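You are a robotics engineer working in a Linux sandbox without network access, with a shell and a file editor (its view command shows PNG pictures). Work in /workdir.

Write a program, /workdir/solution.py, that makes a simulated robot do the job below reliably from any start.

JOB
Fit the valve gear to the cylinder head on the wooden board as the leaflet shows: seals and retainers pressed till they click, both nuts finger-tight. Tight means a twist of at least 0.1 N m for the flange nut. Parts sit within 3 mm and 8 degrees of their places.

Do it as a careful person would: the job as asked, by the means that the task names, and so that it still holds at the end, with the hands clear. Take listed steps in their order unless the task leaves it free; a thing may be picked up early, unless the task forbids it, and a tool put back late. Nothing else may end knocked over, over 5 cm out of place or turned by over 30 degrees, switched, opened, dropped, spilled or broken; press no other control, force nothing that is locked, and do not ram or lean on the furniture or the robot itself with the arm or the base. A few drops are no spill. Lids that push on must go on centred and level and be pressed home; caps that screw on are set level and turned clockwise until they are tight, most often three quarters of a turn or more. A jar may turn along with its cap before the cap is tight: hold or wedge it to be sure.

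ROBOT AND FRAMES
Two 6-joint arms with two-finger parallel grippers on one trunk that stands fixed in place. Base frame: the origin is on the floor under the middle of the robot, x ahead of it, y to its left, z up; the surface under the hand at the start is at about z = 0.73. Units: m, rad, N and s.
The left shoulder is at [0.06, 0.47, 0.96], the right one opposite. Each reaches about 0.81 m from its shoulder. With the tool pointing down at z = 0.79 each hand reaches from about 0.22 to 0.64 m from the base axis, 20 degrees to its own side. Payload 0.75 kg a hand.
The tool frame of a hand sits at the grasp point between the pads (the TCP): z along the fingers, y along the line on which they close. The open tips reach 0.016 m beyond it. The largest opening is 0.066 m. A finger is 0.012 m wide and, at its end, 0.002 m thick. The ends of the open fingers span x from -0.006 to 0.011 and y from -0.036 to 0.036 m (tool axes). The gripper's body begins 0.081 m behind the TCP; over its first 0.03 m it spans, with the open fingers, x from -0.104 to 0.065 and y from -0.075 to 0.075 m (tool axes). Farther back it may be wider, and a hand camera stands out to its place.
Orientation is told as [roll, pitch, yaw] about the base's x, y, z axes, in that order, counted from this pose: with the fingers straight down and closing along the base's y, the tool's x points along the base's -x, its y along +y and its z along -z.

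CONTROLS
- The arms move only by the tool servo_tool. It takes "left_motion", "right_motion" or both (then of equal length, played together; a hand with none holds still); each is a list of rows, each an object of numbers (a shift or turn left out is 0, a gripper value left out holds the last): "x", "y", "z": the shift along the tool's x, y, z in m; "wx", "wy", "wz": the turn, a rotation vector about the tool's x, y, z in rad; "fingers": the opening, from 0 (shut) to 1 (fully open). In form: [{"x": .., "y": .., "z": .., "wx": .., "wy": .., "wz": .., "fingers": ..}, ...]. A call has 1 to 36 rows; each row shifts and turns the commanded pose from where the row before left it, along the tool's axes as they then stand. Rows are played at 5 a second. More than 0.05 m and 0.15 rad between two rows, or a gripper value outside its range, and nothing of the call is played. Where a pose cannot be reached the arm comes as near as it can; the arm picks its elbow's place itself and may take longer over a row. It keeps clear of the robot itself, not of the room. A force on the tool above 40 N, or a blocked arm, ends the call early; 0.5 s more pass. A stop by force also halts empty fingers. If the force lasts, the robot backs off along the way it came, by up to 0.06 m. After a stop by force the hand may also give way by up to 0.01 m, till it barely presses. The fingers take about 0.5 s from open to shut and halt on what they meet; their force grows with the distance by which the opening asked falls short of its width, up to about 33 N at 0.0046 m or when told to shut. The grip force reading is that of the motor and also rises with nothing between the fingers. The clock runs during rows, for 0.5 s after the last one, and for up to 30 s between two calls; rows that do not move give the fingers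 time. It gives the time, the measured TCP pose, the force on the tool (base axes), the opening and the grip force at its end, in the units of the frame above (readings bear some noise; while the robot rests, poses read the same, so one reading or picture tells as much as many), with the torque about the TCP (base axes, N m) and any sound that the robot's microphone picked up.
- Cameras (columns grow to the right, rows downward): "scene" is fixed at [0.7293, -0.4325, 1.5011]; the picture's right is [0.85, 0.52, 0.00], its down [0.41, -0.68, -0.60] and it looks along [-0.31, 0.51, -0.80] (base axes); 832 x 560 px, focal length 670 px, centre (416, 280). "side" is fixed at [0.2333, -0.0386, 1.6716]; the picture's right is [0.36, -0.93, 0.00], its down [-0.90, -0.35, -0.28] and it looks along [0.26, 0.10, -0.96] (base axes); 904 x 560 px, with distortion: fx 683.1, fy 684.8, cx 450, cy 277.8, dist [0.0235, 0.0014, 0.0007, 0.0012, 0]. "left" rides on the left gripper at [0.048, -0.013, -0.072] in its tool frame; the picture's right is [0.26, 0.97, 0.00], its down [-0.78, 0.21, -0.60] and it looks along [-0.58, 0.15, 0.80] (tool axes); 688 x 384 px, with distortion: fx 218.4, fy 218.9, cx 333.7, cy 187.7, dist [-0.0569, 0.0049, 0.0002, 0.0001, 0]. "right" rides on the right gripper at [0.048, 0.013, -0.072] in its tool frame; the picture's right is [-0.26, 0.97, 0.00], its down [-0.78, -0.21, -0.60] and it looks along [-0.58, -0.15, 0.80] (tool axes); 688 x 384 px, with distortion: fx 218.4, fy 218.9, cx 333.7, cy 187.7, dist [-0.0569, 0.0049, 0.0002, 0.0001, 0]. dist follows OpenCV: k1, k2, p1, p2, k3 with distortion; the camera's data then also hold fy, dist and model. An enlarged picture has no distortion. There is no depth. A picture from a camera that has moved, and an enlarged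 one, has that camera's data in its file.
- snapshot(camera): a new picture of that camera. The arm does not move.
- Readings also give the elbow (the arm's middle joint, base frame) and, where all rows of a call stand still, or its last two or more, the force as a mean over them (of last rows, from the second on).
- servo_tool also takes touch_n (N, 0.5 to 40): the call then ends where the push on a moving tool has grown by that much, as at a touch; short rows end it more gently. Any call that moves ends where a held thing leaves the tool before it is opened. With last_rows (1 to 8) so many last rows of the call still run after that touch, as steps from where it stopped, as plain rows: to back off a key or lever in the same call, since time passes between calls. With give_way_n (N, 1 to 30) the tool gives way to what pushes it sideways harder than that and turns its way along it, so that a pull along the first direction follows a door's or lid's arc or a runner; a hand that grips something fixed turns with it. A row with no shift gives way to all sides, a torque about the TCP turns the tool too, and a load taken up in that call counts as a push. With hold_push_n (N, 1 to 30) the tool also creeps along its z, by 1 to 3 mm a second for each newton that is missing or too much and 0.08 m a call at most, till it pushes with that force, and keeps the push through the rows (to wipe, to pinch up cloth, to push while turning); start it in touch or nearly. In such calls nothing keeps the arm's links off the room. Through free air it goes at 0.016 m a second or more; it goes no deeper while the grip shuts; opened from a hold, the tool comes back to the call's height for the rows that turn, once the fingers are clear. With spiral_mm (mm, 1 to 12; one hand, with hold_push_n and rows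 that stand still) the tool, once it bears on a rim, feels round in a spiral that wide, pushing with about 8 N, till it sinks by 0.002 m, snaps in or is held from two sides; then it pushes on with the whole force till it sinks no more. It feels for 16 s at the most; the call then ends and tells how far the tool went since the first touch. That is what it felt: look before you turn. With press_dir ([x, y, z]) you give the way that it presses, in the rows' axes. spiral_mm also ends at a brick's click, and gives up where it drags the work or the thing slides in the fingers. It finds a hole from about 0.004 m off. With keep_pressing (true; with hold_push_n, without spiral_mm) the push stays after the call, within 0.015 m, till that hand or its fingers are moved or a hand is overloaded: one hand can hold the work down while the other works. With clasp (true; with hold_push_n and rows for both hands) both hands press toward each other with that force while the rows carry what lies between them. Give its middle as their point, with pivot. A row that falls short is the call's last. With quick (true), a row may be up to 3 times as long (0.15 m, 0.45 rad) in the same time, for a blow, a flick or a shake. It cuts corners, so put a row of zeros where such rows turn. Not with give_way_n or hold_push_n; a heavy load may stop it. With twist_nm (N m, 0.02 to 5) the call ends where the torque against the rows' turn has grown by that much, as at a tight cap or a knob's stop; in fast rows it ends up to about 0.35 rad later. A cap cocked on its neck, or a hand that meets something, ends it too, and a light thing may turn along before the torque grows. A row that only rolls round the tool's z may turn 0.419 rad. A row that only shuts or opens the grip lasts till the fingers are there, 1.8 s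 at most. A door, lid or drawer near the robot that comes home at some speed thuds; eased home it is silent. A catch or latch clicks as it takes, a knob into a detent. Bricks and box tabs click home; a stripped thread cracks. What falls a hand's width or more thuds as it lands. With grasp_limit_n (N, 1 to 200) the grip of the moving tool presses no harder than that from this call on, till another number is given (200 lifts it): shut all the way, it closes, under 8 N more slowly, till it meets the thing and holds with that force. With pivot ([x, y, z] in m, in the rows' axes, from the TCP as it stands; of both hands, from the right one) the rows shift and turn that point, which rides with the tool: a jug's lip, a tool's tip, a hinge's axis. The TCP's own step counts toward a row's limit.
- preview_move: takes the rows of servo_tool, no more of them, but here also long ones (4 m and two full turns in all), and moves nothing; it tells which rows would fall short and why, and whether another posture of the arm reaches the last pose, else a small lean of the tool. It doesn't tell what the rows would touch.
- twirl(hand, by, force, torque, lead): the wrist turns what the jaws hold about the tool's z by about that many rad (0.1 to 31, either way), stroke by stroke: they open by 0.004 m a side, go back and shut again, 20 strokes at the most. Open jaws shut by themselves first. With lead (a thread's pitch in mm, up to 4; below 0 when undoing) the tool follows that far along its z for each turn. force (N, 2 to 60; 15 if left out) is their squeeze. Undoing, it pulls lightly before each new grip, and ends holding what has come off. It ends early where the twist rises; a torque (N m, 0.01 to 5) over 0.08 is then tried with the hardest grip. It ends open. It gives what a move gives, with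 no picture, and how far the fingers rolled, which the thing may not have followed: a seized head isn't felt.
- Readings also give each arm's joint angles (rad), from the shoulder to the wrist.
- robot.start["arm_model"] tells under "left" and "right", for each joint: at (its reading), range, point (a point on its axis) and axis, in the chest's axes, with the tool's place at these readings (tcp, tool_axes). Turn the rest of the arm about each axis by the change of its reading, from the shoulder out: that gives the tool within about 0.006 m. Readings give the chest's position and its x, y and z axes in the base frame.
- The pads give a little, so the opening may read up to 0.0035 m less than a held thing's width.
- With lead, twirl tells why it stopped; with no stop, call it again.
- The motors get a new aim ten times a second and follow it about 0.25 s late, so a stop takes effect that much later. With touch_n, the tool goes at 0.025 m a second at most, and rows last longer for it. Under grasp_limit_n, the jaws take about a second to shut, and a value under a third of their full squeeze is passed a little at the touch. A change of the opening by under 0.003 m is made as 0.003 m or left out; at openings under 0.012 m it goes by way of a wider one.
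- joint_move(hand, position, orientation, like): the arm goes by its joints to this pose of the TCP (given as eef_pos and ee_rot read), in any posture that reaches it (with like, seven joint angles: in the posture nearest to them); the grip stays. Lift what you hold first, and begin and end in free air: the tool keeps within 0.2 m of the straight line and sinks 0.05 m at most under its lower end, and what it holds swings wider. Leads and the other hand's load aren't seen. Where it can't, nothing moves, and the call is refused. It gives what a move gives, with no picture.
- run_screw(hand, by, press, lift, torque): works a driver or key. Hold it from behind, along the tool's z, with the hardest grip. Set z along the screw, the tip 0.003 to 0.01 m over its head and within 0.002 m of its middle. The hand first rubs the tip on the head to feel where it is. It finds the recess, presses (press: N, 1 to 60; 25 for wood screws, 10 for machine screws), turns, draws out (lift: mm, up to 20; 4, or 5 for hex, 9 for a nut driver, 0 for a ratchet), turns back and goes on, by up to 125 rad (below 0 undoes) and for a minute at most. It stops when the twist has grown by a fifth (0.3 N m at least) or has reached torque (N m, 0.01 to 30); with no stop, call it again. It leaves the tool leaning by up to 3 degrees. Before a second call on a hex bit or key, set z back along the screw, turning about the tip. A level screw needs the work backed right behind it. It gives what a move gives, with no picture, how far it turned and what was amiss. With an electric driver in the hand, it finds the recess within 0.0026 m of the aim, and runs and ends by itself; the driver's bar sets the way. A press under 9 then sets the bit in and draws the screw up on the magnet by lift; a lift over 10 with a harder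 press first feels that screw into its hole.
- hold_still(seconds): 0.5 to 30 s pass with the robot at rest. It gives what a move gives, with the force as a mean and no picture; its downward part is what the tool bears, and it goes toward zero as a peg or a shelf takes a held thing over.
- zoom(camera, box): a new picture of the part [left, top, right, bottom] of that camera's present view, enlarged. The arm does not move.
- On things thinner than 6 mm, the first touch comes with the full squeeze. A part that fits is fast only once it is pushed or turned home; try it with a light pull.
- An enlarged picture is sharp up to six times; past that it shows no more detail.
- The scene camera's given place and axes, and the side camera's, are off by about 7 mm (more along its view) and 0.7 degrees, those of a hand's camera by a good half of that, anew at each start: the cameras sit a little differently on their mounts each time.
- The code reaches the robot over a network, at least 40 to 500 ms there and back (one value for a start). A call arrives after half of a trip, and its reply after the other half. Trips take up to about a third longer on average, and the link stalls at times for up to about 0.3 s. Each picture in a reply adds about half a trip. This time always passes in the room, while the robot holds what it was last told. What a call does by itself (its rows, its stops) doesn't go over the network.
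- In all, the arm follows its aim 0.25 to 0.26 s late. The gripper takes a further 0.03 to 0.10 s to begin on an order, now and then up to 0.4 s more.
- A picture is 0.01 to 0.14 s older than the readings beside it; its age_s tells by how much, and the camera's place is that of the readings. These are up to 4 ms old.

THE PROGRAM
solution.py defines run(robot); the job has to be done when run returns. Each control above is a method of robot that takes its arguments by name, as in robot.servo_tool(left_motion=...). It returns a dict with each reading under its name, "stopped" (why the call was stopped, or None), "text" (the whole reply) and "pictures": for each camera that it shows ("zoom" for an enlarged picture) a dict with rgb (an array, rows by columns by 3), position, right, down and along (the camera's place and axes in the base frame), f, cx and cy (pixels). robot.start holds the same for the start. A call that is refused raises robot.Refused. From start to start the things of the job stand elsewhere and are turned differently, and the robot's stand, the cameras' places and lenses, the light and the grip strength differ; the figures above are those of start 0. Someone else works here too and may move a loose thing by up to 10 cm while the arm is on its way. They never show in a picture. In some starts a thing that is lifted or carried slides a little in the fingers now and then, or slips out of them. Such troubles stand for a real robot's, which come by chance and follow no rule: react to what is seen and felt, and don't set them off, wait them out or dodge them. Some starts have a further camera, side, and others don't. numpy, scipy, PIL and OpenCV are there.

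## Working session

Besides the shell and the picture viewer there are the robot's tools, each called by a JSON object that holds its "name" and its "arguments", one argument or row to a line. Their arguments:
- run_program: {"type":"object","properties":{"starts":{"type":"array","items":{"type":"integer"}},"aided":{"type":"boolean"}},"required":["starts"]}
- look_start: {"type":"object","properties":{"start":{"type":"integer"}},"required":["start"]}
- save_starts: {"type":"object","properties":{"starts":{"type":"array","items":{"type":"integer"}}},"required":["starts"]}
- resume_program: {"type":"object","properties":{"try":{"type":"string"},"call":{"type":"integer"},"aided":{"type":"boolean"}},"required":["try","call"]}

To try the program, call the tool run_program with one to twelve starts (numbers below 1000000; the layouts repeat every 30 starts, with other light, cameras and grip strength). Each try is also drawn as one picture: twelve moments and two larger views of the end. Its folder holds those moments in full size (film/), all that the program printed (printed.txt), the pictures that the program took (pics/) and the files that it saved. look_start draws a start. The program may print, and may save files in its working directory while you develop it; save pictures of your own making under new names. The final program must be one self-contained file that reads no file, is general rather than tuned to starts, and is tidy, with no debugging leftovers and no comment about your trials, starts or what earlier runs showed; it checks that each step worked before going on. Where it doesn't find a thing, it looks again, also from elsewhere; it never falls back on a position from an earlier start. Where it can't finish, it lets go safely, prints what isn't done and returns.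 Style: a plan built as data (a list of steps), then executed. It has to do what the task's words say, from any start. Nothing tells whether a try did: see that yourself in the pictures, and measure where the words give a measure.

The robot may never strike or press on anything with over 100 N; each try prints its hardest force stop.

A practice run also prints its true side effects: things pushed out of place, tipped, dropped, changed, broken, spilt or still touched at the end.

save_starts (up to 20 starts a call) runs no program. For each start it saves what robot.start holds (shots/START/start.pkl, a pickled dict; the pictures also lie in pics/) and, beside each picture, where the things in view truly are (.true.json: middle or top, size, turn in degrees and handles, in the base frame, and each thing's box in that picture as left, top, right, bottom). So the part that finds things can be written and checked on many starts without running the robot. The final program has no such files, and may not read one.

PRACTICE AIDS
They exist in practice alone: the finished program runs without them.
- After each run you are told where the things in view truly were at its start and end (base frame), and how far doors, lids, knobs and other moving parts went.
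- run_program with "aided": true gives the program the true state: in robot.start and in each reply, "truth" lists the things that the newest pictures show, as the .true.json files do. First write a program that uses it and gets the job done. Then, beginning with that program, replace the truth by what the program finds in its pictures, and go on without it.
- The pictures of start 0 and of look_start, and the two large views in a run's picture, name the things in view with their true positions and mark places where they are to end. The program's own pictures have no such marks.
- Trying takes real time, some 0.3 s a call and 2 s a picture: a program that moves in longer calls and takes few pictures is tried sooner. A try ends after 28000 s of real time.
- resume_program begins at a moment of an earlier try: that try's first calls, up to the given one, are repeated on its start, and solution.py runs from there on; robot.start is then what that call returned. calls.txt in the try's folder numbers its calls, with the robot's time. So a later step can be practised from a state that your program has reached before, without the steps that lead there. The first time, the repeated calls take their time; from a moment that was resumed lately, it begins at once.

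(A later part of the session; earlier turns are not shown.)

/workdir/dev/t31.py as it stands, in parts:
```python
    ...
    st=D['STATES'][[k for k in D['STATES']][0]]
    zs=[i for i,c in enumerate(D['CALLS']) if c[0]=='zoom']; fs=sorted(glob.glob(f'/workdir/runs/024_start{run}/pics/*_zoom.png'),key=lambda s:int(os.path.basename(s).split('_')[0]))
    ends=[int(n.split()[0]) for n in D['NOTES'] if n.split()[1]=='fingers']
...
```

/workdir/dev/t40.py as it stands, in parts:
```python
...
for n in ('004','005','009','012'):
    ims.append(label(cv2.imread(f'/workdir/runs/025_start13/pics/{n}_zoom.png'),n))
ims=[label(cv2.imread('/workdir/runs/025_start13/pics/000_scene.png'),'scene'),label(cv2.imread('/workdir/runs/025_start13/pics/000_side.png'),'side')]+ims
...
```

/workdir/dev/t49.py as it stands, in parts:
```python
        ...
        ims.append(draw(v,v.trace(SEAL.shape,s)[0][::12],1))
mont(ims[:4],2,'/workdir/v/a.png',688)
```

{"name": "run_program", "arguments": {
  "starts": [28,29,1031,20472,3363,48214,577,60938,7129,812345]
}}

```text
start 28: the program ran to its end; ended at 2221 s after 1279 calls; force stops 0; side effects: none; picture: runs/031_start28/film.png
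truly, at the start (base frame, m): spring seat middle [0.479, 0.127, 0.752], turned -90.0 degrees; inner valve spring middle [0.536, 0.127, 0.759], turned -90.0 degrees; outer valve spring middle [0.536, 0.18, 0.759], turned -90.0 degrees; spring seat middle [0.479, -0.097, 0.752], turned -90.0 degrees; inner valve spring middle [0.536, -0.097, 0.759], turned -90.0 degrees; outer valve spring middle [0.536, -0.15, 0.759], turned -90.0 degrees; rocker carrier middle [0.595, -0.168, 0.751], turned -90.0 degrees; stem seal middle [0.479, 0.175, 0.748], turned -90.0 degrees; spring retainer middle [0.597, 0.123, 0.748], turned -90.0 degrees; flange nut middle [0.479, 0.22, 0.748], turned -90.0 degrees; stem seal middle [0.479, -0.145, 0.748], turned -90.0 degrees; spring retainer middle [0.597, -0.093, 0.748], turned -90.0 degrees; flange nut middle [0.479, -0.19, 0.748], turned -90.0 degrees; float bowl middle [0.482, -0.27, 0.752], turned -90.0 degrees; lapped cylinder head middle [0.541, 0.016, 0.806], turned -90.0 degrees; jet baffle middle [0.467, -0.34, 0.735], turned -90.0 degrees
truly, at the end (base frame, m): spring seat middle [0.571, 0.014, 0.8], turned -52.0 degrees; inner valve spring middle [0.571, 0.015, 0.817], turned -95.0 degrees; outer valve spring middle [0.571, 0.016, 0.817], turned -40.0 degrees; spring seat middle [0.523, 0.014, 0.8], turned -138.0 degrees; inner valve spring middle [0.524, 0.014, 0.817], turned -129.0 degrees; outer valve spring middle [0.525, 0.015, 0.817], turned -101.0 degrees; rocker carrier middle [0.547, 0.013, 0.847], turned -90.0 degrees; stem seal middle [0.57, 0.014, 0.814], turned -166.0 degrees; spring retainer middle [0.57, 0.014, 0.835], turned -99.0 degrees; flange nut middle [0.546, 0.046, 0.862], turned -134.0 degrees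; stem seal middle [0.522, 0.014, 0.814], turned -21.0 degrees; spring retainer middle [0.522, 0.014, 0.835], turned -125.0 degrees; flange nut middle [0.546, -0.018, 0.862], turned -65.0 degrees; jet baffle middle [0.467, -0.34, 0.735], turned -90.0 degrees; float bowl middle [0.482, -0.27, 0.752], turned -90.0 degrees; bowl nut middle [0.527, -0.335, 0.737], turned -90.0 degrees
The valve gear is fitted.

start 29: the program ran to its end; ended at 1185 s after 551 calls; force stops 2, the hardest at 40 N; side effects: none; picture: runs/031_start29/film.png
truly, at the start (base frame, m): spring seat middle [0.479, 0.127, 0.752], turned -90.0 degrees; inner valve spring middle [0.536, 0.127, 0.759], turned -90.0 degrees; outer valve spring middle [0.536, 0.18, 0.759], turned -90.0 degrees; spring seat middle [0.479, -0.097, 0.752], turned -90.0 degrees; inner valve spring middle [0.536, -0.097, 0.759], turned -90.0 degrees; outer valve spring middle [0.536, -0.15, 0.759], turned -90.0 degrees; rocker carrier middle [0.595, -0.168, 0.751], turned -90.0 degrees; stem seal middle [0.479, 0.175, 0.748], turned -90.0 degrees; spring retainer middle [0.597, 0.123, 0.748], turned -90.0 degrees; flange nut middle [0.479, 0.22, 0.748], turned -90.0 degrees; stem seal middle [0.479, -0.145, 0.748], turned -90.0 degrees; spring retainer middle [0.597, -0.093, 0.748], turned -90.0 degrees; flange nut middle [0.479, -0.19, 0.748], turned -90.0 degrees; float bowl middle [0.482, -0.27, 0.752], turned -90.0 degrees; lapped cylinder head middle [0.54, 0.016, 0.806], turned -90.0 degrees; jet baffle middle [0.467, -0.34, 0.735], turned -90.0 degrees
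truly, at the end (base frame, m): spring seat middle [0.56, 0.018, 0.8], turned -51.0 degrees; inner valve spring middle [0.57, 0.117, 0.751], turned -140.0 degrees; outer valve spring middle [0.536, 0.18, 0.759], turned -90.0 degrees; spring seat middle [0.512, 0.016, 0.8], turned -119.0 degrees; inner valve spring middle [0.56, 0.017, 0.817], turned -123.0 degrees; outer valve spring middle [0.536, -0.15, 0.759], turned -90.0 degrees; rocker carrier middle [0.595, -0.168, 0.751], turned -90.0 degrees; stem seal middle [0.56, 0.018, 0.814], turned -168.0 degrees; spring retainer middle [0.597, 0.123, 0.748], turned -90.0 degrees; flange nut middle [0.479, 0.22, 0.748], turned -90.0 degrees; stem seal middle [0.512, 0.017, 0.814], turned -30.0 degrees; spring retainer middle [0.597, -0.093, 0.748], turned -90.0 degrees; flange nut middle [0.479, -0.19, 0.748], turned -90.0 degrees; jet baffle middle [0.467, -0.34, 0.735], turned -90.0 degrees; float bowl middle [0.482, -0.27, 0.752], turned -90.0 degrees; bowl nut middle [0.527, -0.335, 0.737], turned -90.0 degrees
fit inner spring 1 of 2: the left arm was stopped: stopped in row 4 (left hand): the force on the tool passed its limit at 40 N (the readings are from after the stop); the commanded pose is now the measured one
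fit inner spring 1 of 2: the left arm was stopped: stopped in row 8 (left hand): the force on the tool passed its limit at 40 N (the readings are from after the stop); the commanded pose is now the measured one
fit inner spring 2 of 2: the inner spring is not where it was seen
fit inner spring 2 of 2: the inner spring is not where it was seen
fit inner spring 2 of 2: the inner spring is not where it was seen
fit inner spring 2 of 2: the inner spring is not where it was seen
fit inner spring 2 of 2: the inner spring is not where it was seen
fit inner spring 2 of 2: the inner spring is not where it was seen
Not done: fit inner spring 2 of 2, fit outer spring 1 of 2, fit outer spring 2 of 2, fit retainer 1 of 2, fit retainer 2 of 2, fit rocker carrier 1 of 1, fit flange nut 1 of 2, fit flange nut 2 of 2

start 1031: the program ran to its end; ended at 2070 s after 1221 calls; force stops 0; side effects: none; picture: runs/031_start1031/film.png
truly, at the start (base frame, m): spring seat middle [0.479, 0.127, 0.752], turned -90.0 degrees; inner valve spring middle [0.536, 0.127, 0.759], turned -90.0 degrees; outer valve spring middle [0.536, 0.18, 0.759], turned -90.0 degrees; spring seat middle [0.479, -0.097, 0.752], turned -90.0 degrees; inner valve spring middle [0.536, -0.097, 0.759], turned -90.0 degrees; outer valve spring middle [0.536, -0.15, 0.759], turned -90.0 degrees; rocker carrier middle [0.595, -0.168, 0.751], turned -90.0 degrees; stem seal middle [0.479, 0.175, 0.748], turned -90.0 degrees; spring retainer middle [0.597, 0.123, 0.748], turned -90.0 degrees; flange nut middle [0.479, 0.22, 0.748], turned -90.0 degrees; stem seal middle [0.479, -0.145, 0.748], turned -90.0 degrees; spring retainer middle [0.597, -0.093, 0.748], turned -90.0 degrees;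 flange nut middle [0.479, -0.19, 0.748], turned -90.0 degrees; float bowl middle [0.482, -0.27, 0.752], turned -90.0 degrees; jet baffle middle [0.467, -0.34, 0.735], turned -90.0 degrees; lapped cylinder head middle [0.54, 0.016, 0.806], turned -90.0 degrees
truly, at the end (base frame, m): spring seat middle [0.564, 0.013, 0.8], turned -149.0 degrees; inner valve spring middle [0.563, 0.013, 0.817], turned -123.0 degrees; outer valve spring middle [0.563, 0.014, 0.817], turned -176.0 degrees; spring seat middle [0.516, 0.012, 0.8], turned -143.0 degrees; inner valve spring middle [0.516, 0.013, 0.817], turned -118.0 degrees; outer valve spring middle [0.515, 0.013, 0.817], turned -118.0 degrees; rocker carrier middle [0.539, 0.012, 0.847], turned -89.0 degrees; stem seal middle [0.564, 0.013, 0.814], turned -171.0 degrees; spring retainer middle [0.564, 0.013, 0.835], turned -93.0 degrees; flange nut middle [0.539, 0.044, 0.862], turned -138.0 degrees; stem seal middle [0.516, 0.012, 0.814], turned -156.0 degrees; spring retainer middle [0.516, 0.012, 0.835], turned -118.0 degrees; flange nut middle [0.541, -0.02, 0.862], turned -116.0 degrees; jet baffle middle [0.467, -0.34, 0.735], turned -90.0 degrees; float bowl middle [0.482, -0.27, 0.752], turned -90.0 degrees; bowl nut middle [0.527, -0.335, 0.737], turned -90.0 degrees
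The valve gear is fitted.

start 20472: the program ran to its end; ended at 2315 s after 1259 calls; force stops 0; side effects: none; picture: runs/031_start20472/film.png
truly, at the start (base frame, m): spring seat middle [0.479, 0.127, 0.752], turned -90.0 degrees; inner valve spring middle [0.536, 0.127, 0.759], turned -90.0 degrees; outer valve spring middle [0.536, 0.18, 0.759], turned -90.0 degrees; spring seat middle [0.479, -0.097, 0.752], turned -90.0 degrees; inner valve spring middle [0.536, -0.097, 0.759], turned -90.0 degrees; outer valve spring middle [0.536, -0.15, 0.759], turned -90.0 degrees; rocker carrier middle [0.595, -0.168, 0.751], turned -90.0 degrees; stem seal middle [0.479, 0.175, 0.748], turned -90.0 degrees; spring retainer middle [0.597, 0.123, 0.748], turned -90.0 degrees; flange nut middle [0.479, 0.22, 0.748], turned -90.0 degrees; stem seal middle [0.479, -0.145, 0.748], turned -90.0 degrees; spring retainer middle [0.597, -0.093, 0.748], turned -90.0 degrees; flange nut middle [0.479, -0.19, 0.748], turned -90.0 degrees; lapped cylinder head middle [0.541, 0.016, 0.806], turned -90.0 degrees; float bowl middle [0.482, -0.27, 0.752], turned -90.0 degrees; parts board middle [0.539, 0.015, 0.742], turned -90.0 degrees
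truly, at the end (base frame, m): spring seat middle [0.565, 0.012, 0.8], turned -40.0 degrees; inner valve spring middle [0.565, 0.012, 0.817], turned -85.0 degrees; outer valve spring middle [0.564, 0.011, 0.817], turned -45.0 degrees; spring seat middle [0.518, 0.012, 0.8], turned -131.0 degrees; inner valve spring middle [0.518, 0.011, 0.817], turned -108.0 degrees; outer valve spring middle [0.519, 0.01, 0.817], turned -100.0 degrees; rocker carrier middle [0.541, 0.011, 0.847], turned -89.0 degrees; stem seal middle [0.566, 0.012, 0.814], turned -50.0 degrees; spring retainer middle [0.566, 0.012, 0.835], turned -95.0 degrees; flange nut middle [0.541, 0.044, 0.862], turned -86.0 degrees; stem seal middle [0.518, 0.012, 0.814], turned -31.0 degrees; spring retainer middle [0.518, 0.012, 0.835], turned -125.0 degrees; flange nut middle [0.542, -0.02, 0.862], turned -123.0 degrees; jet baffle middle [0.467, -0.34, 0.735], turned -90.0 degrees; float bowl middle [0.482, -0.27, 0.752], turned -90.0 degrees; bowl nut middle [0.527, -0.335, 0.737], turned -90.0 degrees
The valve gear is fitted.

start 3363: the program ran to its end; ended at 2287 s after 1455 calls; force stops 0; side effects: none; picture: runs/031_start3363/film.png
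truly, at the start (base frame, m): spring seat middle [0.479, 0.127, 0.752], turned -90.0 degrees; inner valve spring middle [0.536, 0.127, 0.759], turned -90.0 degrees; outer valve spring middle [0.536, 0.18, 0.759], turned -90.0 degrees; spring seat middle [0.479, -0.097, 0.752], turned -90.0 degrees; inner valve spring middle [0.536, -0.097, 0.759], turned -90.0 degrees; outer valve spring middle [0.536, -0.15, 0.759], turned -90.0 degrees; rocker carrier middle [0.595, -0.168, 0.751], turned -90.0 degrees; stem seal middle [0.479, 0.175, 0.748], turned -90.0 degrees; spring retainer middle [0.597, 0.123, 0.748], turned -90.0 degrees; flange nut middle [0.479, 0.22, 0.748], turned -90.0 degrees; stem seal middle [0.479, -0.145, 0.748], turned -90.0 degrees; spring retainer middle [0.597, -0.093, 0.748], turned -90.0 degrees; flange nut middle [0.479, -0.19, 0.748], turned -90.0 degrees; float bowl middle [0.482, -0.27, 0.752], turned -90.0 degrees; lapped cylinder head middle [0.541, 0.016, 0.806], turned -90.0 degrees; jet baffle middle [0.467, -0.34, 0.735], turned -90.0 degrees
truly, at the end (base frame, m): spring seat middle [0.569, 0.01, 0.8], turned -46.0 degrees; inner valve spring middle [0.569, 0.01, 0.817], turned -63.0 degrees; outer valve spring middle [0.568, 0.009, 0.817], turned -41.0 degrees; spring seat middle [0.521, 0.01, 0.8], turned -126.0 degrees; inner valve spring middle [0.522, 0.01, 0.817], turned -114.0 degrees; outer valve spring middle [0.522, 0.009, 0.817], turned -105.0 degrees; rocker carrier middle [0.545, 0.01, 0.847], turned -90.0 degrees; stem seal middle [0.569, 0.01, 0.814], turned -49.0 degrees; spring retainer middle [0.569, 0.01, 0.835], turned -97.0 degrees; flange nut middle [0.545, 0.042, 0.862], turned -82.0 degrees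; stem seal middle [0.521, 0.011, 0.814], turned -151.0 degrees; spring retainer middle [0.521, 0.011, 0.835], turned -116.0 degrees; flange nut middle [0.545, -0.022, 0.862], turned -120.0 degrees; jet baffle middle [0.467, -0.34, 0.735], turned -90.0 degrees; float bowl middle [0.482, -0.27, 0.752], turned -90.0 degrees; bowl nut middle [0.527, -0.335, 0.737], turned -90.0 degrees
The valve gear is fitted.

start 48214: the program ran to its end; ended at 2365 s after 1239 calls; force stops 0; side effects: none; picture: runs/031_start48214/film.png
truly, at the start (base frame, m): spring seat middle [0.479, 0.127, 0.752], turned -90.0 degrees; inner valve spring middle [0.536, 0.127, 0.759], turned -90.0 degrees; outer valve spring middle [0.536, 0.18, 0.759], turned -90.0 degrees; spring seat middle [0.479, -0.097, 0.752], turned -90.0 degrees; inner valve spring middle [0.536, -0.097, 0.759], turned -90.0 degrees; outer valve spring middle [0.536, -0.15, 0.759], turned -90.0 degrees; rocker carrier middle [0.595, -0.168, 0.751], turned -90.0 degrees; stem seal middle [0.479, 0.175, 0.748], turned -90.0 degrees; spring retainer middle [0.597, 0.123, 0.748], turned -90.0 degrees; flange nut middle [0.479, 0.22, 0.748], turned -90.0 degrees; stem seal middle [0.479, -0.145, 0.748], turned -90.0 degrees; spring retainer middle [0.597, -0.093, 0.748], turned -90.0 degrees; flange nut middle [0.479, -0.19, 0.748], turned -90.0 degrees; lapped cylinder head middle [0.54, 0.016, 0.806], turned -90.0 degrees; parts board middle [0.539, 0.015, 0.742], turned -90.0 degrees; float bowl middle [0.482, -0.27, 0.752], turned -90.0 degrees
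truly, at the end (base frame, m): spring seat middle [0.565, 0.012, 0.8], turned -163.0 degrees; inner valve spring middle [0.564, 0.012, 0.817], turned -113.0 degrees; outer valve spring middle [0.563, 0.013, 0.817], turned -113.0 degrees; spring seat middle [0.517, 0.013, 0.8], turned -128.0 degrees; inner valve spring middle [0.516, 0.013, 0.817], turned -104.0 degrees; outer valve spring middle [0.515, 0.014, 0.817], turned -104.0 degrees; rocker carrier middle [0.54, 0.012, 0.847], turned -91.0 degrees; stem seal middle [0.565, 0.012, 0.814], turned -176.0 degrees; spring retainer middle [0.565, 0.012, 0.835], turned -96.0 degrees; flange nut middle [0.542, 0.045, 0.862], turned -140.0 degrees; stem seal middle [0.517, 0.013, 0.814], turned -32.0 degrees; spring retainer middle [0.517, 0.013, 0.835], turned -127.0 degrees; flange nut middle [0.541, -0.019, 0.862], turned -123.0 degrees; jet baffle middle [0.467, -0.34, 0.735], turned -90.0 degrees; float bowl middle [0.482, -0.27, 0.752], turned -90.0 degrees; bowl nut middle [0.527, -0.335, 0.737], turned -90.0 degrees
The valve gear is fitted.

start 577: the program ran to its end; ended at 2182 s after 1221 calls; force stops 0; side effects: none; picture: runs/031_start577/film.png
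truly, at the start (base frame, m): spring seat middle [0.479, 0.127, 0.752], turned -90.0 degrees; inner valve spring middle [0.536, 0.127, 0.759], turned -90.0 degrees; outer valve spring middle [0.536, 0.18, 0.759], turned -90.0 degrees; spring seat middle [0.479, -0.097, 0.752], turned -90.0 degrees; inner valve spring middle [0.536, -0.097, 0.759], turned -90.0 degrees; outer valve spring middle [0.536, -0.15, 0.759], turned -90.0 degrees; rocker carrier middle [0.595, -0.168, 0.751], turned -90.0 degrees; stem seal middle [0.479, 0.175, 0.748], turned -90.0 degrees; spring retainer middle [0.597, 0.123, 0.748], turned -90.0 degrees; flange nut middle [0.479, 0.22, 0.748], turned -90.0 degrees; stem seal middle [0.479, -0.145, 0.748], turned -90.0 degrees; spring retainer middle [0.597, -0.093, 0.748], turned -90.0 degrees; flange nut middle [0.479, -0.19, 0.748], turned -90.0 degrees; lapped cylinder head middle [0.541, 0.016, 0.806], turned -90.0 degrees; float bowl middle [0.482, -0.27, 0.752], turned -90.0 degrees; parts board middle [0.539, 0.015, 0.742], turned -90.0 degrees
truly, at the end (base frame, m): spring seat middle [0.567, 0.014, 0.8], turned -44.0 degrees; inner valve spring middle [0.568, 0.014, 0.817], turned -80.0 degrees; outer valve spring middle [0.569, 0.015, 0.817], turned -40.0 degrees; spring seat middle [0.519, 0.013, 0.8], turned -173.0 degrees; inner valve spring middle [0.52, 0.013, 0.817], turned -127.0 degrees; outer valve spring middle [0.521, 0.013, 0.817], turned -163.0 degrees; rocker carrier middle [0.543, 0.013, 0.847], turned -88.0 degrees; stem seal middle [0.567, 0.014, 0.814], turned -46.0 degrees; spring retainer middle [0.567, 0.014, 0.835], turned -95.0 degrees; flange nut middle [0.542, 0.046, 0.862], turned -82.0 degrees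; stem seal middle [0.519, 0.013, 0.814], turned -157.0 degrees; spring retainer middle [0.519, 0.013, 0.835], turned -126.0 degrees; flange nut middle [0.543, -0.018, 0.862], turned -112.0 degrees; jet baffle middle [0.467, -0.34, 0.735], turned -90.0 degrees; float bowl middle [0.482, -0.27, 0.752], turned -90.0 degrees; bowl nut middle [0.527, -0.335, 0.737], turned -90.0 degrees
The valve gear is fitted.

start 60938: the program ran to its end; ended at 2239 s after 1329 calls; force stops 0; side effects: none; picture: runs/031_start60938/film.png
truly, at the start (base frame, m): spring seat middle [0.479, 0.127, 0.752], turned -90.0 degrees; inner valve spring middle [0.536, 0.127, 0.759], turned -90.0 degrees; outer valve spring middle [0.536, 0.18, 0.759], turned -90.0 degrees; spring seat middle [0.479, -0.097, 0.752], turned -90.0 degrees; inner valve spring middle [0.536, -0.097, 0.759], turned -90.0 degrees; outer valve spring middle [0.536, -0.15, 0.759], turned -90.0 degrees; rocker carrier middle [0.595, -0.168, 0.751], turned -90.0 degrees; stem seal middle [0.479, 0.175, 0.748], turned -90.0 degrees; spring retainer middle [0.597, 0.123, 0.748], turned -90.0 degrees; flange nut middle [0.479, 0.22, 0.748], turned -90.0 degrees; stem seal middle [0.479, -0.145, 0.748], turned -90.0 degrees; spring retainer middle [0.597, -0.093, 0.748], turned -90.0 degrees; flange nut middle [0.479, -0.19, 0.748], turned -90.0 degrees; lapped cylinder head middle [0.541, 0.016, 0.806], turned -90.0 degrees; parts board middle [0.539, 0.015, 0.742], turned -90.0 degrees; float bowl middle [0.482, -0.27, 0.752], turned -90.0 degrees
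truly, at the end (base frame, m): spring seat middle [0.568, 0.013, 0.8], turned -159.0 degrees; inner valve spring middle [0.568, 0.013, 0.817], turned -52.0 degrees; outer valve spring middle [0.567, 0.014, 0.817], turned -52.0 degrees; spring seat middle [0.52, 0.013, 0.8], turned 177.0 degrees; inner valve spring middle [0.52, 0.014, 0.817], turned -134.0 degrees; outer valve spring middle [0.521, 0.015, 0.817], turned -37.0 degrees; rocker carrier middle [0.544, 0.013, 0.847], turned -91.0 degrees; stem seal middle [0.52, 0.013, 0.814], turned -62.0 degrees; spring retainer middle [0.568, 0.012, 0.835], turned -98.0 degrees; flange nut middle [0.544, 0.045, 0.862], turned -143.0 degrees; stem seal middle [0.568, 0.012, 0.814], turned -6.0 degrees; spring retainer middle [0.52, 0.013, 0.835], turned -127.0 degrees; flange nut middle [0.543, -0.019, 0.862], turned -65.0 degrees; jet baffle middle [0.467, -0.34, 0.735], turned -90.0 degrees; float bowl middle [0.482, -0.27, 0.752], turned -90.0 degrees; bowl nut middle [0.527, -0.335, 0.737], turned -90.0 degrees
fit stem seal 1 of 2: out of the left arm's reach
The valve gear is fitted.

start 7129: the program ran to its end; ended at 2263 s after 1267 calls; force stops 0; side effects: none; picture: runs/031_start7129/film.png
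truly, at the start (base frame, m): spring seat middle [0.479, 0.127, 0.752], turned -90.0 degrees; inner valve spring middle [0.536, 0.127, 0.759], turned -90.0 degrees; outer valve spring middle [0.536, 0.18, 0.759], turned -90.0 degrees; spring seat middle [0.479, -0.097, 0.752], turned -90.0 degrees; inner valve spring middle [0.536, -0.097, 0.759], turned -90.0 degrees; outer valve spring middle [0.536, -0.15, 0.759], turned -90.0 degrees; rocker carrier middle [0.595, -0.168, 0.751], turned -90.0 degrees; stem seal middle [0.479, 0.175, 0.748], turned -90.0 degrees; spring retainer middle [0.597, 0.123, 0.748], turned -90.0 degrees; flange nut middle [0.479, 0.22, 0.748], turned -90.0 degrees; stem seal middle [0.479, -0.145, 0.748], turned -90.0 degrees; spring retainer middle [0.597, -0.093, 0.748], turned -90.0 degrees; flange nut middle [0.479, -0.19, 0.748], turned -90.0 degrees; lapped cylinder head middle [0.541, 0.016, 0.806], turned -90.0 degrees; parts board middle [0.539, 0.015, 0.742], turned -90.0 degrees; float bowl middle [0.482, -0.27, 0.752], turned -90.0 degrees
truly, at the end (base frame, m): spring seat middle [0.563, 0.012, 0.8], turned -42.0 degrees; inner valve spring middle [0.562, 0.012, 0.817], turned -91.0 degrees; outer valve spring middle [0.561, 0.012, 0.817], turned -110.0 degrees; spring seat middle [0.515, 0.012, 0.8], turned -141.0 degrees; inner valve spring middle [0.514, 0.013, 0.817], turned -109.0 degrees; outer valve spring middle [0.513, 0.013, 0.817], turned -109.0 degrees; rocker carrier middle [0.538, 0.011, 0.847], turned -90.0 degrees; stem seal middle [0.563, 0.012, 0.814], turned -42.0 degrees; spring retainer middle [0.563, 0.012, 0.835], turned -95.0 degrees; flange nut middle [0.539, 0.044, 0.862], turned -83.0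 degrees; stem seal middle [0.515, 0.012, 0.814], turned -31.0 degrees; spring retainer middle [0.515, 0.012, 0.835], turned -122.0 degrees; flange nut middle [0.539, -0.02, 0.862], turned -122.0 degrees; jet baffle middle [0.467, -0.34, 0.735], turned -90.0 degrees; float bowl middle [0.482, -0.27, 0.752], turned -90.0 degrees; bowl nut middle [0.527, -0.335, 0.737], turned -90.0 degrees
The valve gear is fitted.

start 812345: the program ran to its end; ended at 2216 s after 1319 calls; force stops 0; side effects: none; picture: runs/031_start812345/film.png
truly, at the start (base frame, m): spring seat middle [0.479, 0.127, 0.752], turned -90.0 degrees; inner valve spring middle [0.536, 0.127, 0.759], turned -90.0 degrees; outer valve spring middle [0.536, 0.18, 0.759], turned -90.0 degrees; spring seat middle [0.479, -0.097, 0.752], turned -90.0 degrees; inner valve spring middle [0.536, -0.097, 0.759], turned -90.0 degrees; outer valve spring middle [0.536, -0.15, 0.759], turned -90.0 degrees; rocker carrier middle [0.595, -0.168, 0.751], turned -90.0 degrees; stem seal middle [0.479, 0.175, 0.748], turned -90.0 degrees; spring retainer middle [0.597, 0.123, 0.748], turned -90.0 degrees; flange nut middle [0.479, 0.22, 0.748], turned -90.0 degrees; stem seal middle [0.479, -0.145, 0.748], turned -90.0 degrees; spring retainer middle [0.597, -0.093, 0.748], turned -90.0 degrees; flange nut middle [0.479, -0.19, 0.748], turned -90.0 degrees; lapped cylinder head middle [0.541, 0.016, 0.806], turned -90.0 degrees; float bowl middle [0.482, -0.27, 0.752], turned -90.0 degrees; parts board middle [0.539, 0.015, 0.742], turned -90.0 degrees
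truly, at the end (base frame, m): spring seat middle [0.57, 0.011, 0.8], turned -48.0 degrees; inner valve spring middle [0.571, 0.011, 0.817], turned -89.0 degrees; outer valve spring middle [0.572, 0.01, 0.817], turned -48.0 degrees; spring seat middle [0.522, 0.01, 0.8], turned -178.0 degrees; inner valve spring middle [0.523, 0.01, 0.817], turned -130.0 degrees; outer valve spring middle [0.524, 0.009, 0.817], turned -166.0 degrees; rocker carrier middle [0.547, 0.01, 0.847], turned -89.0 degrees; stem seal middle [0.57, 0.011, 0.814], turned -177.0 degrees; spring retainer middle [0.57, 0.011, 0.835], turned -94.0 degrees; flange nut middle [0.545, 0.043, 0.862], turned -140.0 degrees; stem seal middle [0.522, 0.01, 0.814], turned -27.0 degrees; spring retainer middle [0.522, 0.01, 0.835], turned -152.0 degrees; flange nut middle [0.546, -0.021, 0.862], turned -64.0 degrees; jet baffle middle [0.467, -0.34, 0.735], turned -90.0 degrees; float bowl middle [0.482, -0.27, 0.752], turned -90.0 degrees; bowl nut middle [0.527, -0.335, 0.737], turned -90.0 degrees
The valve gear is fitted.
```

```bash
cd /workdir && md5sum solution.py && ls runs/031_start29 && ls runs/031_start29/pics | wc -l && ls runs/031_start29/pics | sed -n '1,6p' && grep -n -i "stop" runs/031_start29/calls.txt | cut -c1-200; sed -n '255,262p' runs/031_start29/calls.txt | cut -c1-220
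```

```text
bba946772cdb9316363641741278a7dc  solution.py
calls.txt
film
film.png
pics
printed.txt
solution.py
278
000_left.json
000_left.png
000_right.json
000_right.png
000_scene.json
000_scene.png
255 537.0 s servo_tool
256 539.3 s servo_tool
257 541.6 s servo_tool
258 541.9 s zoom
259 544.6 s servo_tool
260 545.7 s servo_tool
261 546.9 s servo_tool
262 548.0 s servo_tool
```

View /workdir/runs/031_start29/film.png

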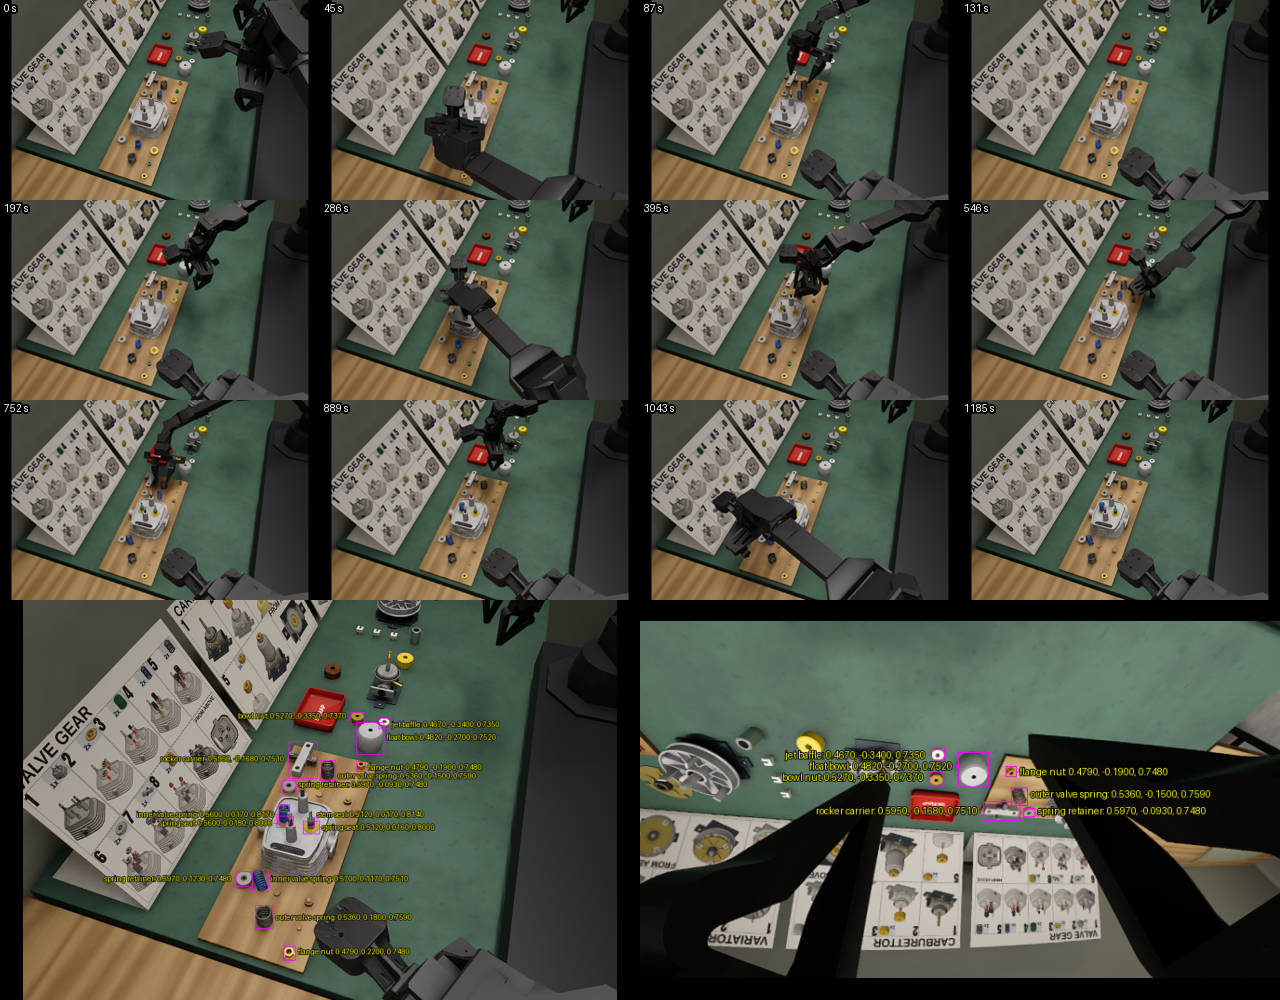

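```bash
cd /workdir/runs/031_start29 && ls pics | grep png | tr '\n' ' ' | sed 's/_zoom.png//g' | cut -c1-900; echo; cat pics/$(ls pics | grep json | sed -n 60p); awk '$1>=195 && $1<=345 {printf "%s:%s%s ", $1,$2,($4=="zoom"?"z":"")}' calls.txt
```

```text
000_left.png 000_right.png 000_scene.png 000_side.png 001 002 007 010 012 015 018 020 023 026 029 032 037 040 043 046 048 051 054 057 063 066 072 075 077 080 085 087 090 092 095 100 102 105 110 118 130 134 135 159 160 163 164 169 172 181 184 185 209 212 213 218 222 230 233 234 248 250 265 268 269 271 293 299 308 311 312 333 336 337 339 355 359 367 370 371 397 399 419 424 427 438 441 442 459 460 462 477 478 481 482 487 488 492 494 496 501 503 507 508 512 514 516 521 523 527 528 532 534 536 541 543 547 548 552 554 557 561 563 565 567 569 573 575 577 580 581 585 587 589 593 595 599 600 605 

{"position": [0.5037, 0.0693, 0.9172], "right": [0.6147, 0.7804, -0.1151], "down": [0.41, -0.1915, 0.8917], "along": [0.6738, -0.5953, -0.4377], "f": 328.8, "cx": 309.4, "cy": 314.4, "age_s": 0.097}195:432.2 196:432.5z 197:433.3z 198:435.6 199:438.0 200:440.3 201:442.5 202:444.8 203:447.1 204:449.4 205:450.6 206:452.4 207:453.5 208:455.4 209:456.4 210:456.8z 211:458.8 212:459.1z 213:461.8 214:462.8 215:463.9 216:464.9 217:465.9 218:467.8 219:468.9 220:470.0 221:471.1 222:472.1 223:473.1 224:474.1 225:475.2 226:475.5z 227:477.6 228:479.4 229:479.8z 230:480.3z 231:486.6 232:486.9z 233:489.1 234:491.5 235:493.8 236:495.2 237:496.3 238:497.4 239:498.4 240:499.4 241:500.5 242:502.1 243:503.8 244:505.4 245:507.0 246:508.8 247:510.4 248:511.6 249:518.1 250:522.9 251:529.8 252:530.2z 253:532.6 254:534.8 255:537.0 256:539.3 257:541.6 258:541.9z 259:544.6 260:545.7 261:546.9 262:548.0 263:549.0 264:550.0 265:551.5 266:551.8z 267:554.4 268:561.0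 269:561.3z 270:562.4z 271:564.6 272:566.9 273:569.2 274:571.4 275:572.4 276:573.5 277:574.5 278:575.5 279:577.4 280:578.4 281:579.5 282:580.5 283:581.6 284:582.7 285:583.8 286:584.8 287:586.6 288:587.7 289:588.7 290:589.1z 291:591.1 292:593.0 293:593.3z 294:593.8z 295:599.6 296:599.9z 297:602.1 298:604.4 299:605.8 300:606.9 301:607.9 302:609.0 303:610.6 304:612.3 305:613.9 306:615.4 307:616.8 308:624.2 309:629.0 310:634.9 311:635.2z 312:638.0 313:640.3 314:640.6z 315:642.1 316:643.1 317:644.2 318:645.2 319:646.3 320:647.3 321:648.7 322:649.0z 323:651.5 324:656.6 325:657.0z 326:657.7z 327:659.9 328:662.4 329:664.6 330:666.9 331:669.1 332:671.4 333:672.4 334:673.5 335:674.5 336:675.5 337:676.6 338:677.8 339:678.8 340:680.0 341:681.1 342:682.1 343:683.2 344:685.0 345:686.9 
```

```bash
cd /workdir/dev && cat > shf.py <<'EOF'
# shf.py RUN first last cols width : zoom pictures of a final-build try by call number
import sys,glob,cv2,numpy as np
R='/workdir/runs/'+sys.argv[1]; a,b,cols,w=map(int,sys.argv[2:6])
calls=[int(l.split()[0]) for l in open(R+'/calls.txt') if l.split()[-1]=='zoom']
pics=sorted(glob.glob(R+'/pics/*_zoom.png'),key=lambda p:int(p.split('/')[-1].split('_')[0])); print(len(calls),len(pics))
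ims=[]
for c,p in zip(calls,pics):
    if a<=c<=b:
        im=cv2.imread(p); W=im.shape[1]; im=(255*(im[:,W//2-230:W//2+230]/255)**.7).astype(np.uint8); im=cv2.resize(im,(w,im.shape[0]*w//im.shape[1]),interpolation=cv2.INTER_AREA)
        cv2.putText(im,str(c),(3,16),0,.55,(0,255,255),1,cv2.LINE_AA); ims.append(im)
while len(ims)%cols: ims.append(ims[0]*0)
cv2.imwrite('/workdir/v/a.png',np.vstack([np.hstack(ims[i:i+cols]) for i in range(0,len(ims),cols)]))
EOF
python3 shf.py 031_start29 258 326 4 330; tail -3 ../runs/031_start29/calls.txt
```

```text
135 135
549 1177.4 s zoom
550 1180.6 s servo_tool
551 1184.8 s servo_tool
```

View /workdir/v/a.png

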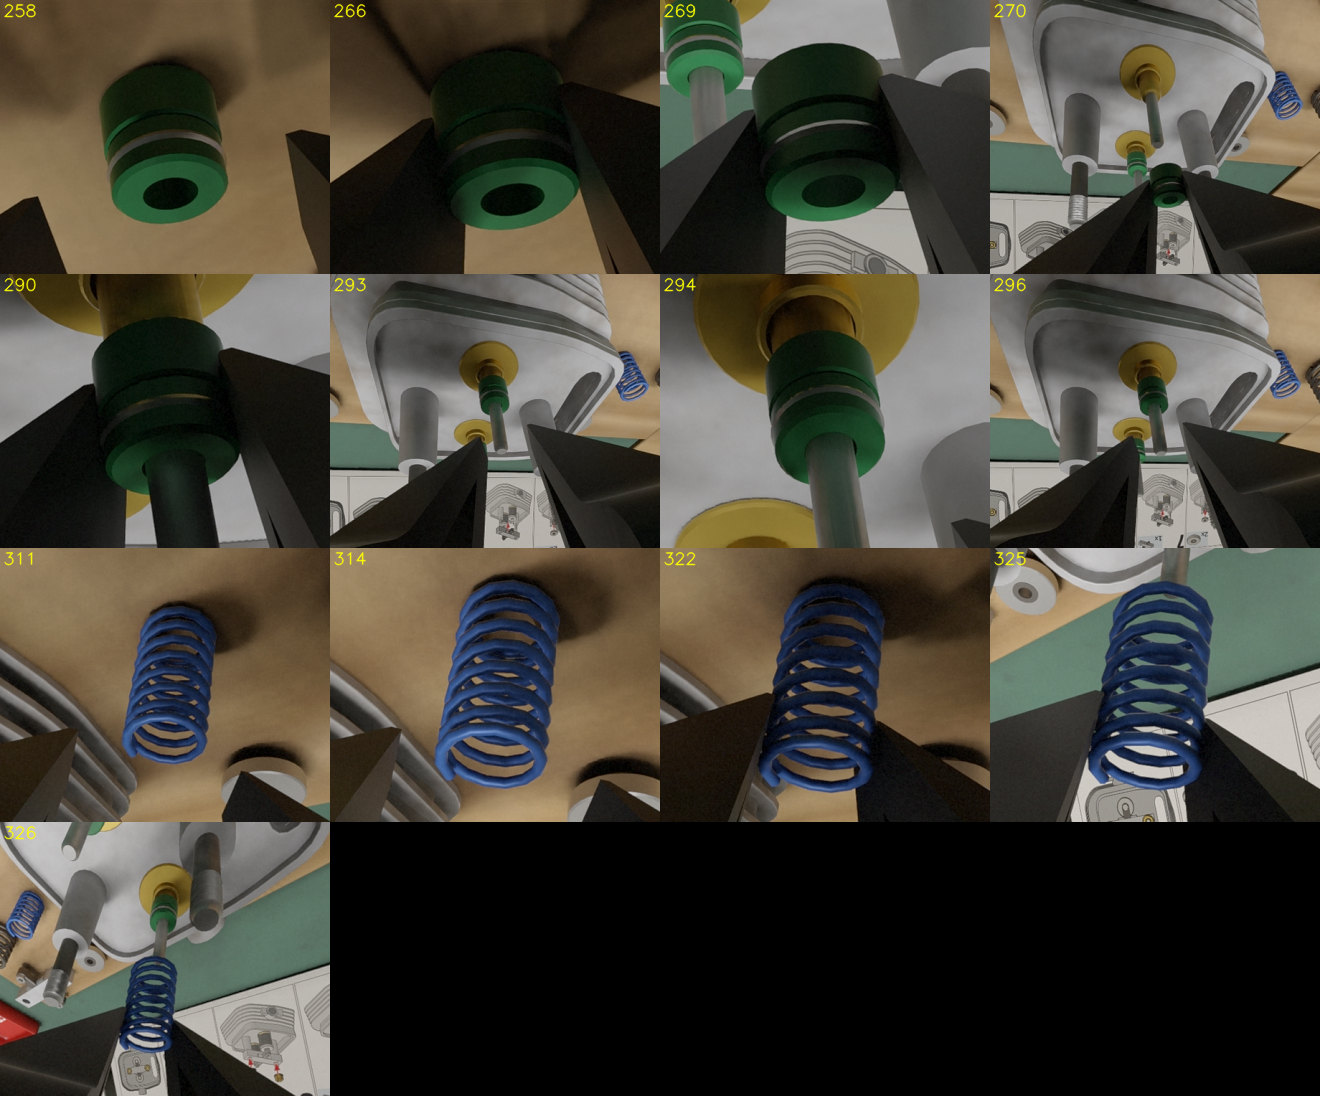

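```bash
cd /workdir/dev && python3 shf.py 031_start29 327 392 4 330; awk '$1>=326 && $1<=392 {printf "%s:%s%s ", $1,$2,($4=="zoom"?"z":"")}' ../runs/031_start29/calls.txt; echo; awk '/MARK 7 /,/MARK 8 /' ../runs/028_start17/notes.txt | grep -v "  hover" | cut -c1-120 | sed -n '6,24p'
```

```text
135 135
326:657.7z 327:659.9 328:662.4 329:664.6 330:666.9 331:669.1 332:671.4 333:672.4 334:673.5 335:674.5 336:675.5 337:676.6 338:677.8 339:678.8 340:680.0 341:681.1 342:682.1 343:683.2 344:685.0 345:686.9 346:687.9 347:689.7 348:690.8 349:691.8 350:692.9 351:693.2z 352:695.3 353:695.7z 354:697.3 355:698.5 356:700.3 357:702.6 358:703.8 359:705.4 360:711.3 361:713.4 362:715.6 363:716.6 364:717.6 365:718.9 366:720.0 367:721.8 368:722.8 369:724.9 370:727.1 371:732.4 372:732.8z 373:741.4 374:745.6 375:751.9 376:752.2z 377:755.0 378:757.3 379:757.6z 380:760.4 381:762.6 382:764.9 383:765.9 384:766.9 385:768.0 386:769.0 387:770.0 388:771.0 389:772.5 390:772.8z 391:775.1 392:780.7 
 295   at [ 1.1  0.5 -0.7 -0.8  1.1 -1.2]
 297 hold 0.55 0.0172 [17.5  0.  32.3] [-0.2  0.8 -0.6  5.5 -1.5 11.6]
 298 bring 0.9 308
 300 hold 0.61 0.0172 [17.5 -0.1 32.3] [ -0.   -0.1   0.1  -3.   -1.1 -11.9]
 301 head 0.65 [-0.4 -0.4 -0.8  0.1  0.7 -0.4]
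 323 hold 0.6 0.0172 [18.3 -0.1 31.8] [ 0.8 -0.1 -0.5 24.8 41.3 34.7]
 323 down False [25.  -0.6 16.6] lag 3.6
 325 head 0.66 [ 0.3 -0.7  0.1  0.1  0.3 -0.4]
 326 STOP stopped in row 4 (left hand): the force on the tool passed its limit at 40 N (the readings are from after the 
 326 TROUBLE the left arm was stopped: stopped in row 4 (left hand): the force on the tool passed its limit at 40 N (the
 342 ends [0.62, 0.46]
 342 find head 0.62 [-2.8  1.4  0.5  0.7  1.8 55.4]
 342 choose inner spring (24.0, 0.0) [(3.5, 'r', 35), (3.7, 'r', 40), (4.6, 'l', 35)]
 346 see 0.61 0 [ -0.1  -1.1   0.3  -0.9  -0.  777.5]
 353 see 0.63 0 [ 0.   0.3  0.3 -0.9 -0.3  6.2]
 359   at [-1.1  0.2  0.7  1.9 -4.4  4. ]
 361 hold 0.62 0.0172 [18.7  0.  32.8] [-0.2  0.8 -0.5 -1.   2.3 -8.4]
 362 bring 0.9 48
 364 hold 0.71 0.0172 [18.7 -0.  32.9] [  0.   -0.1   0.  -11.3  -2.  -16.4]
```

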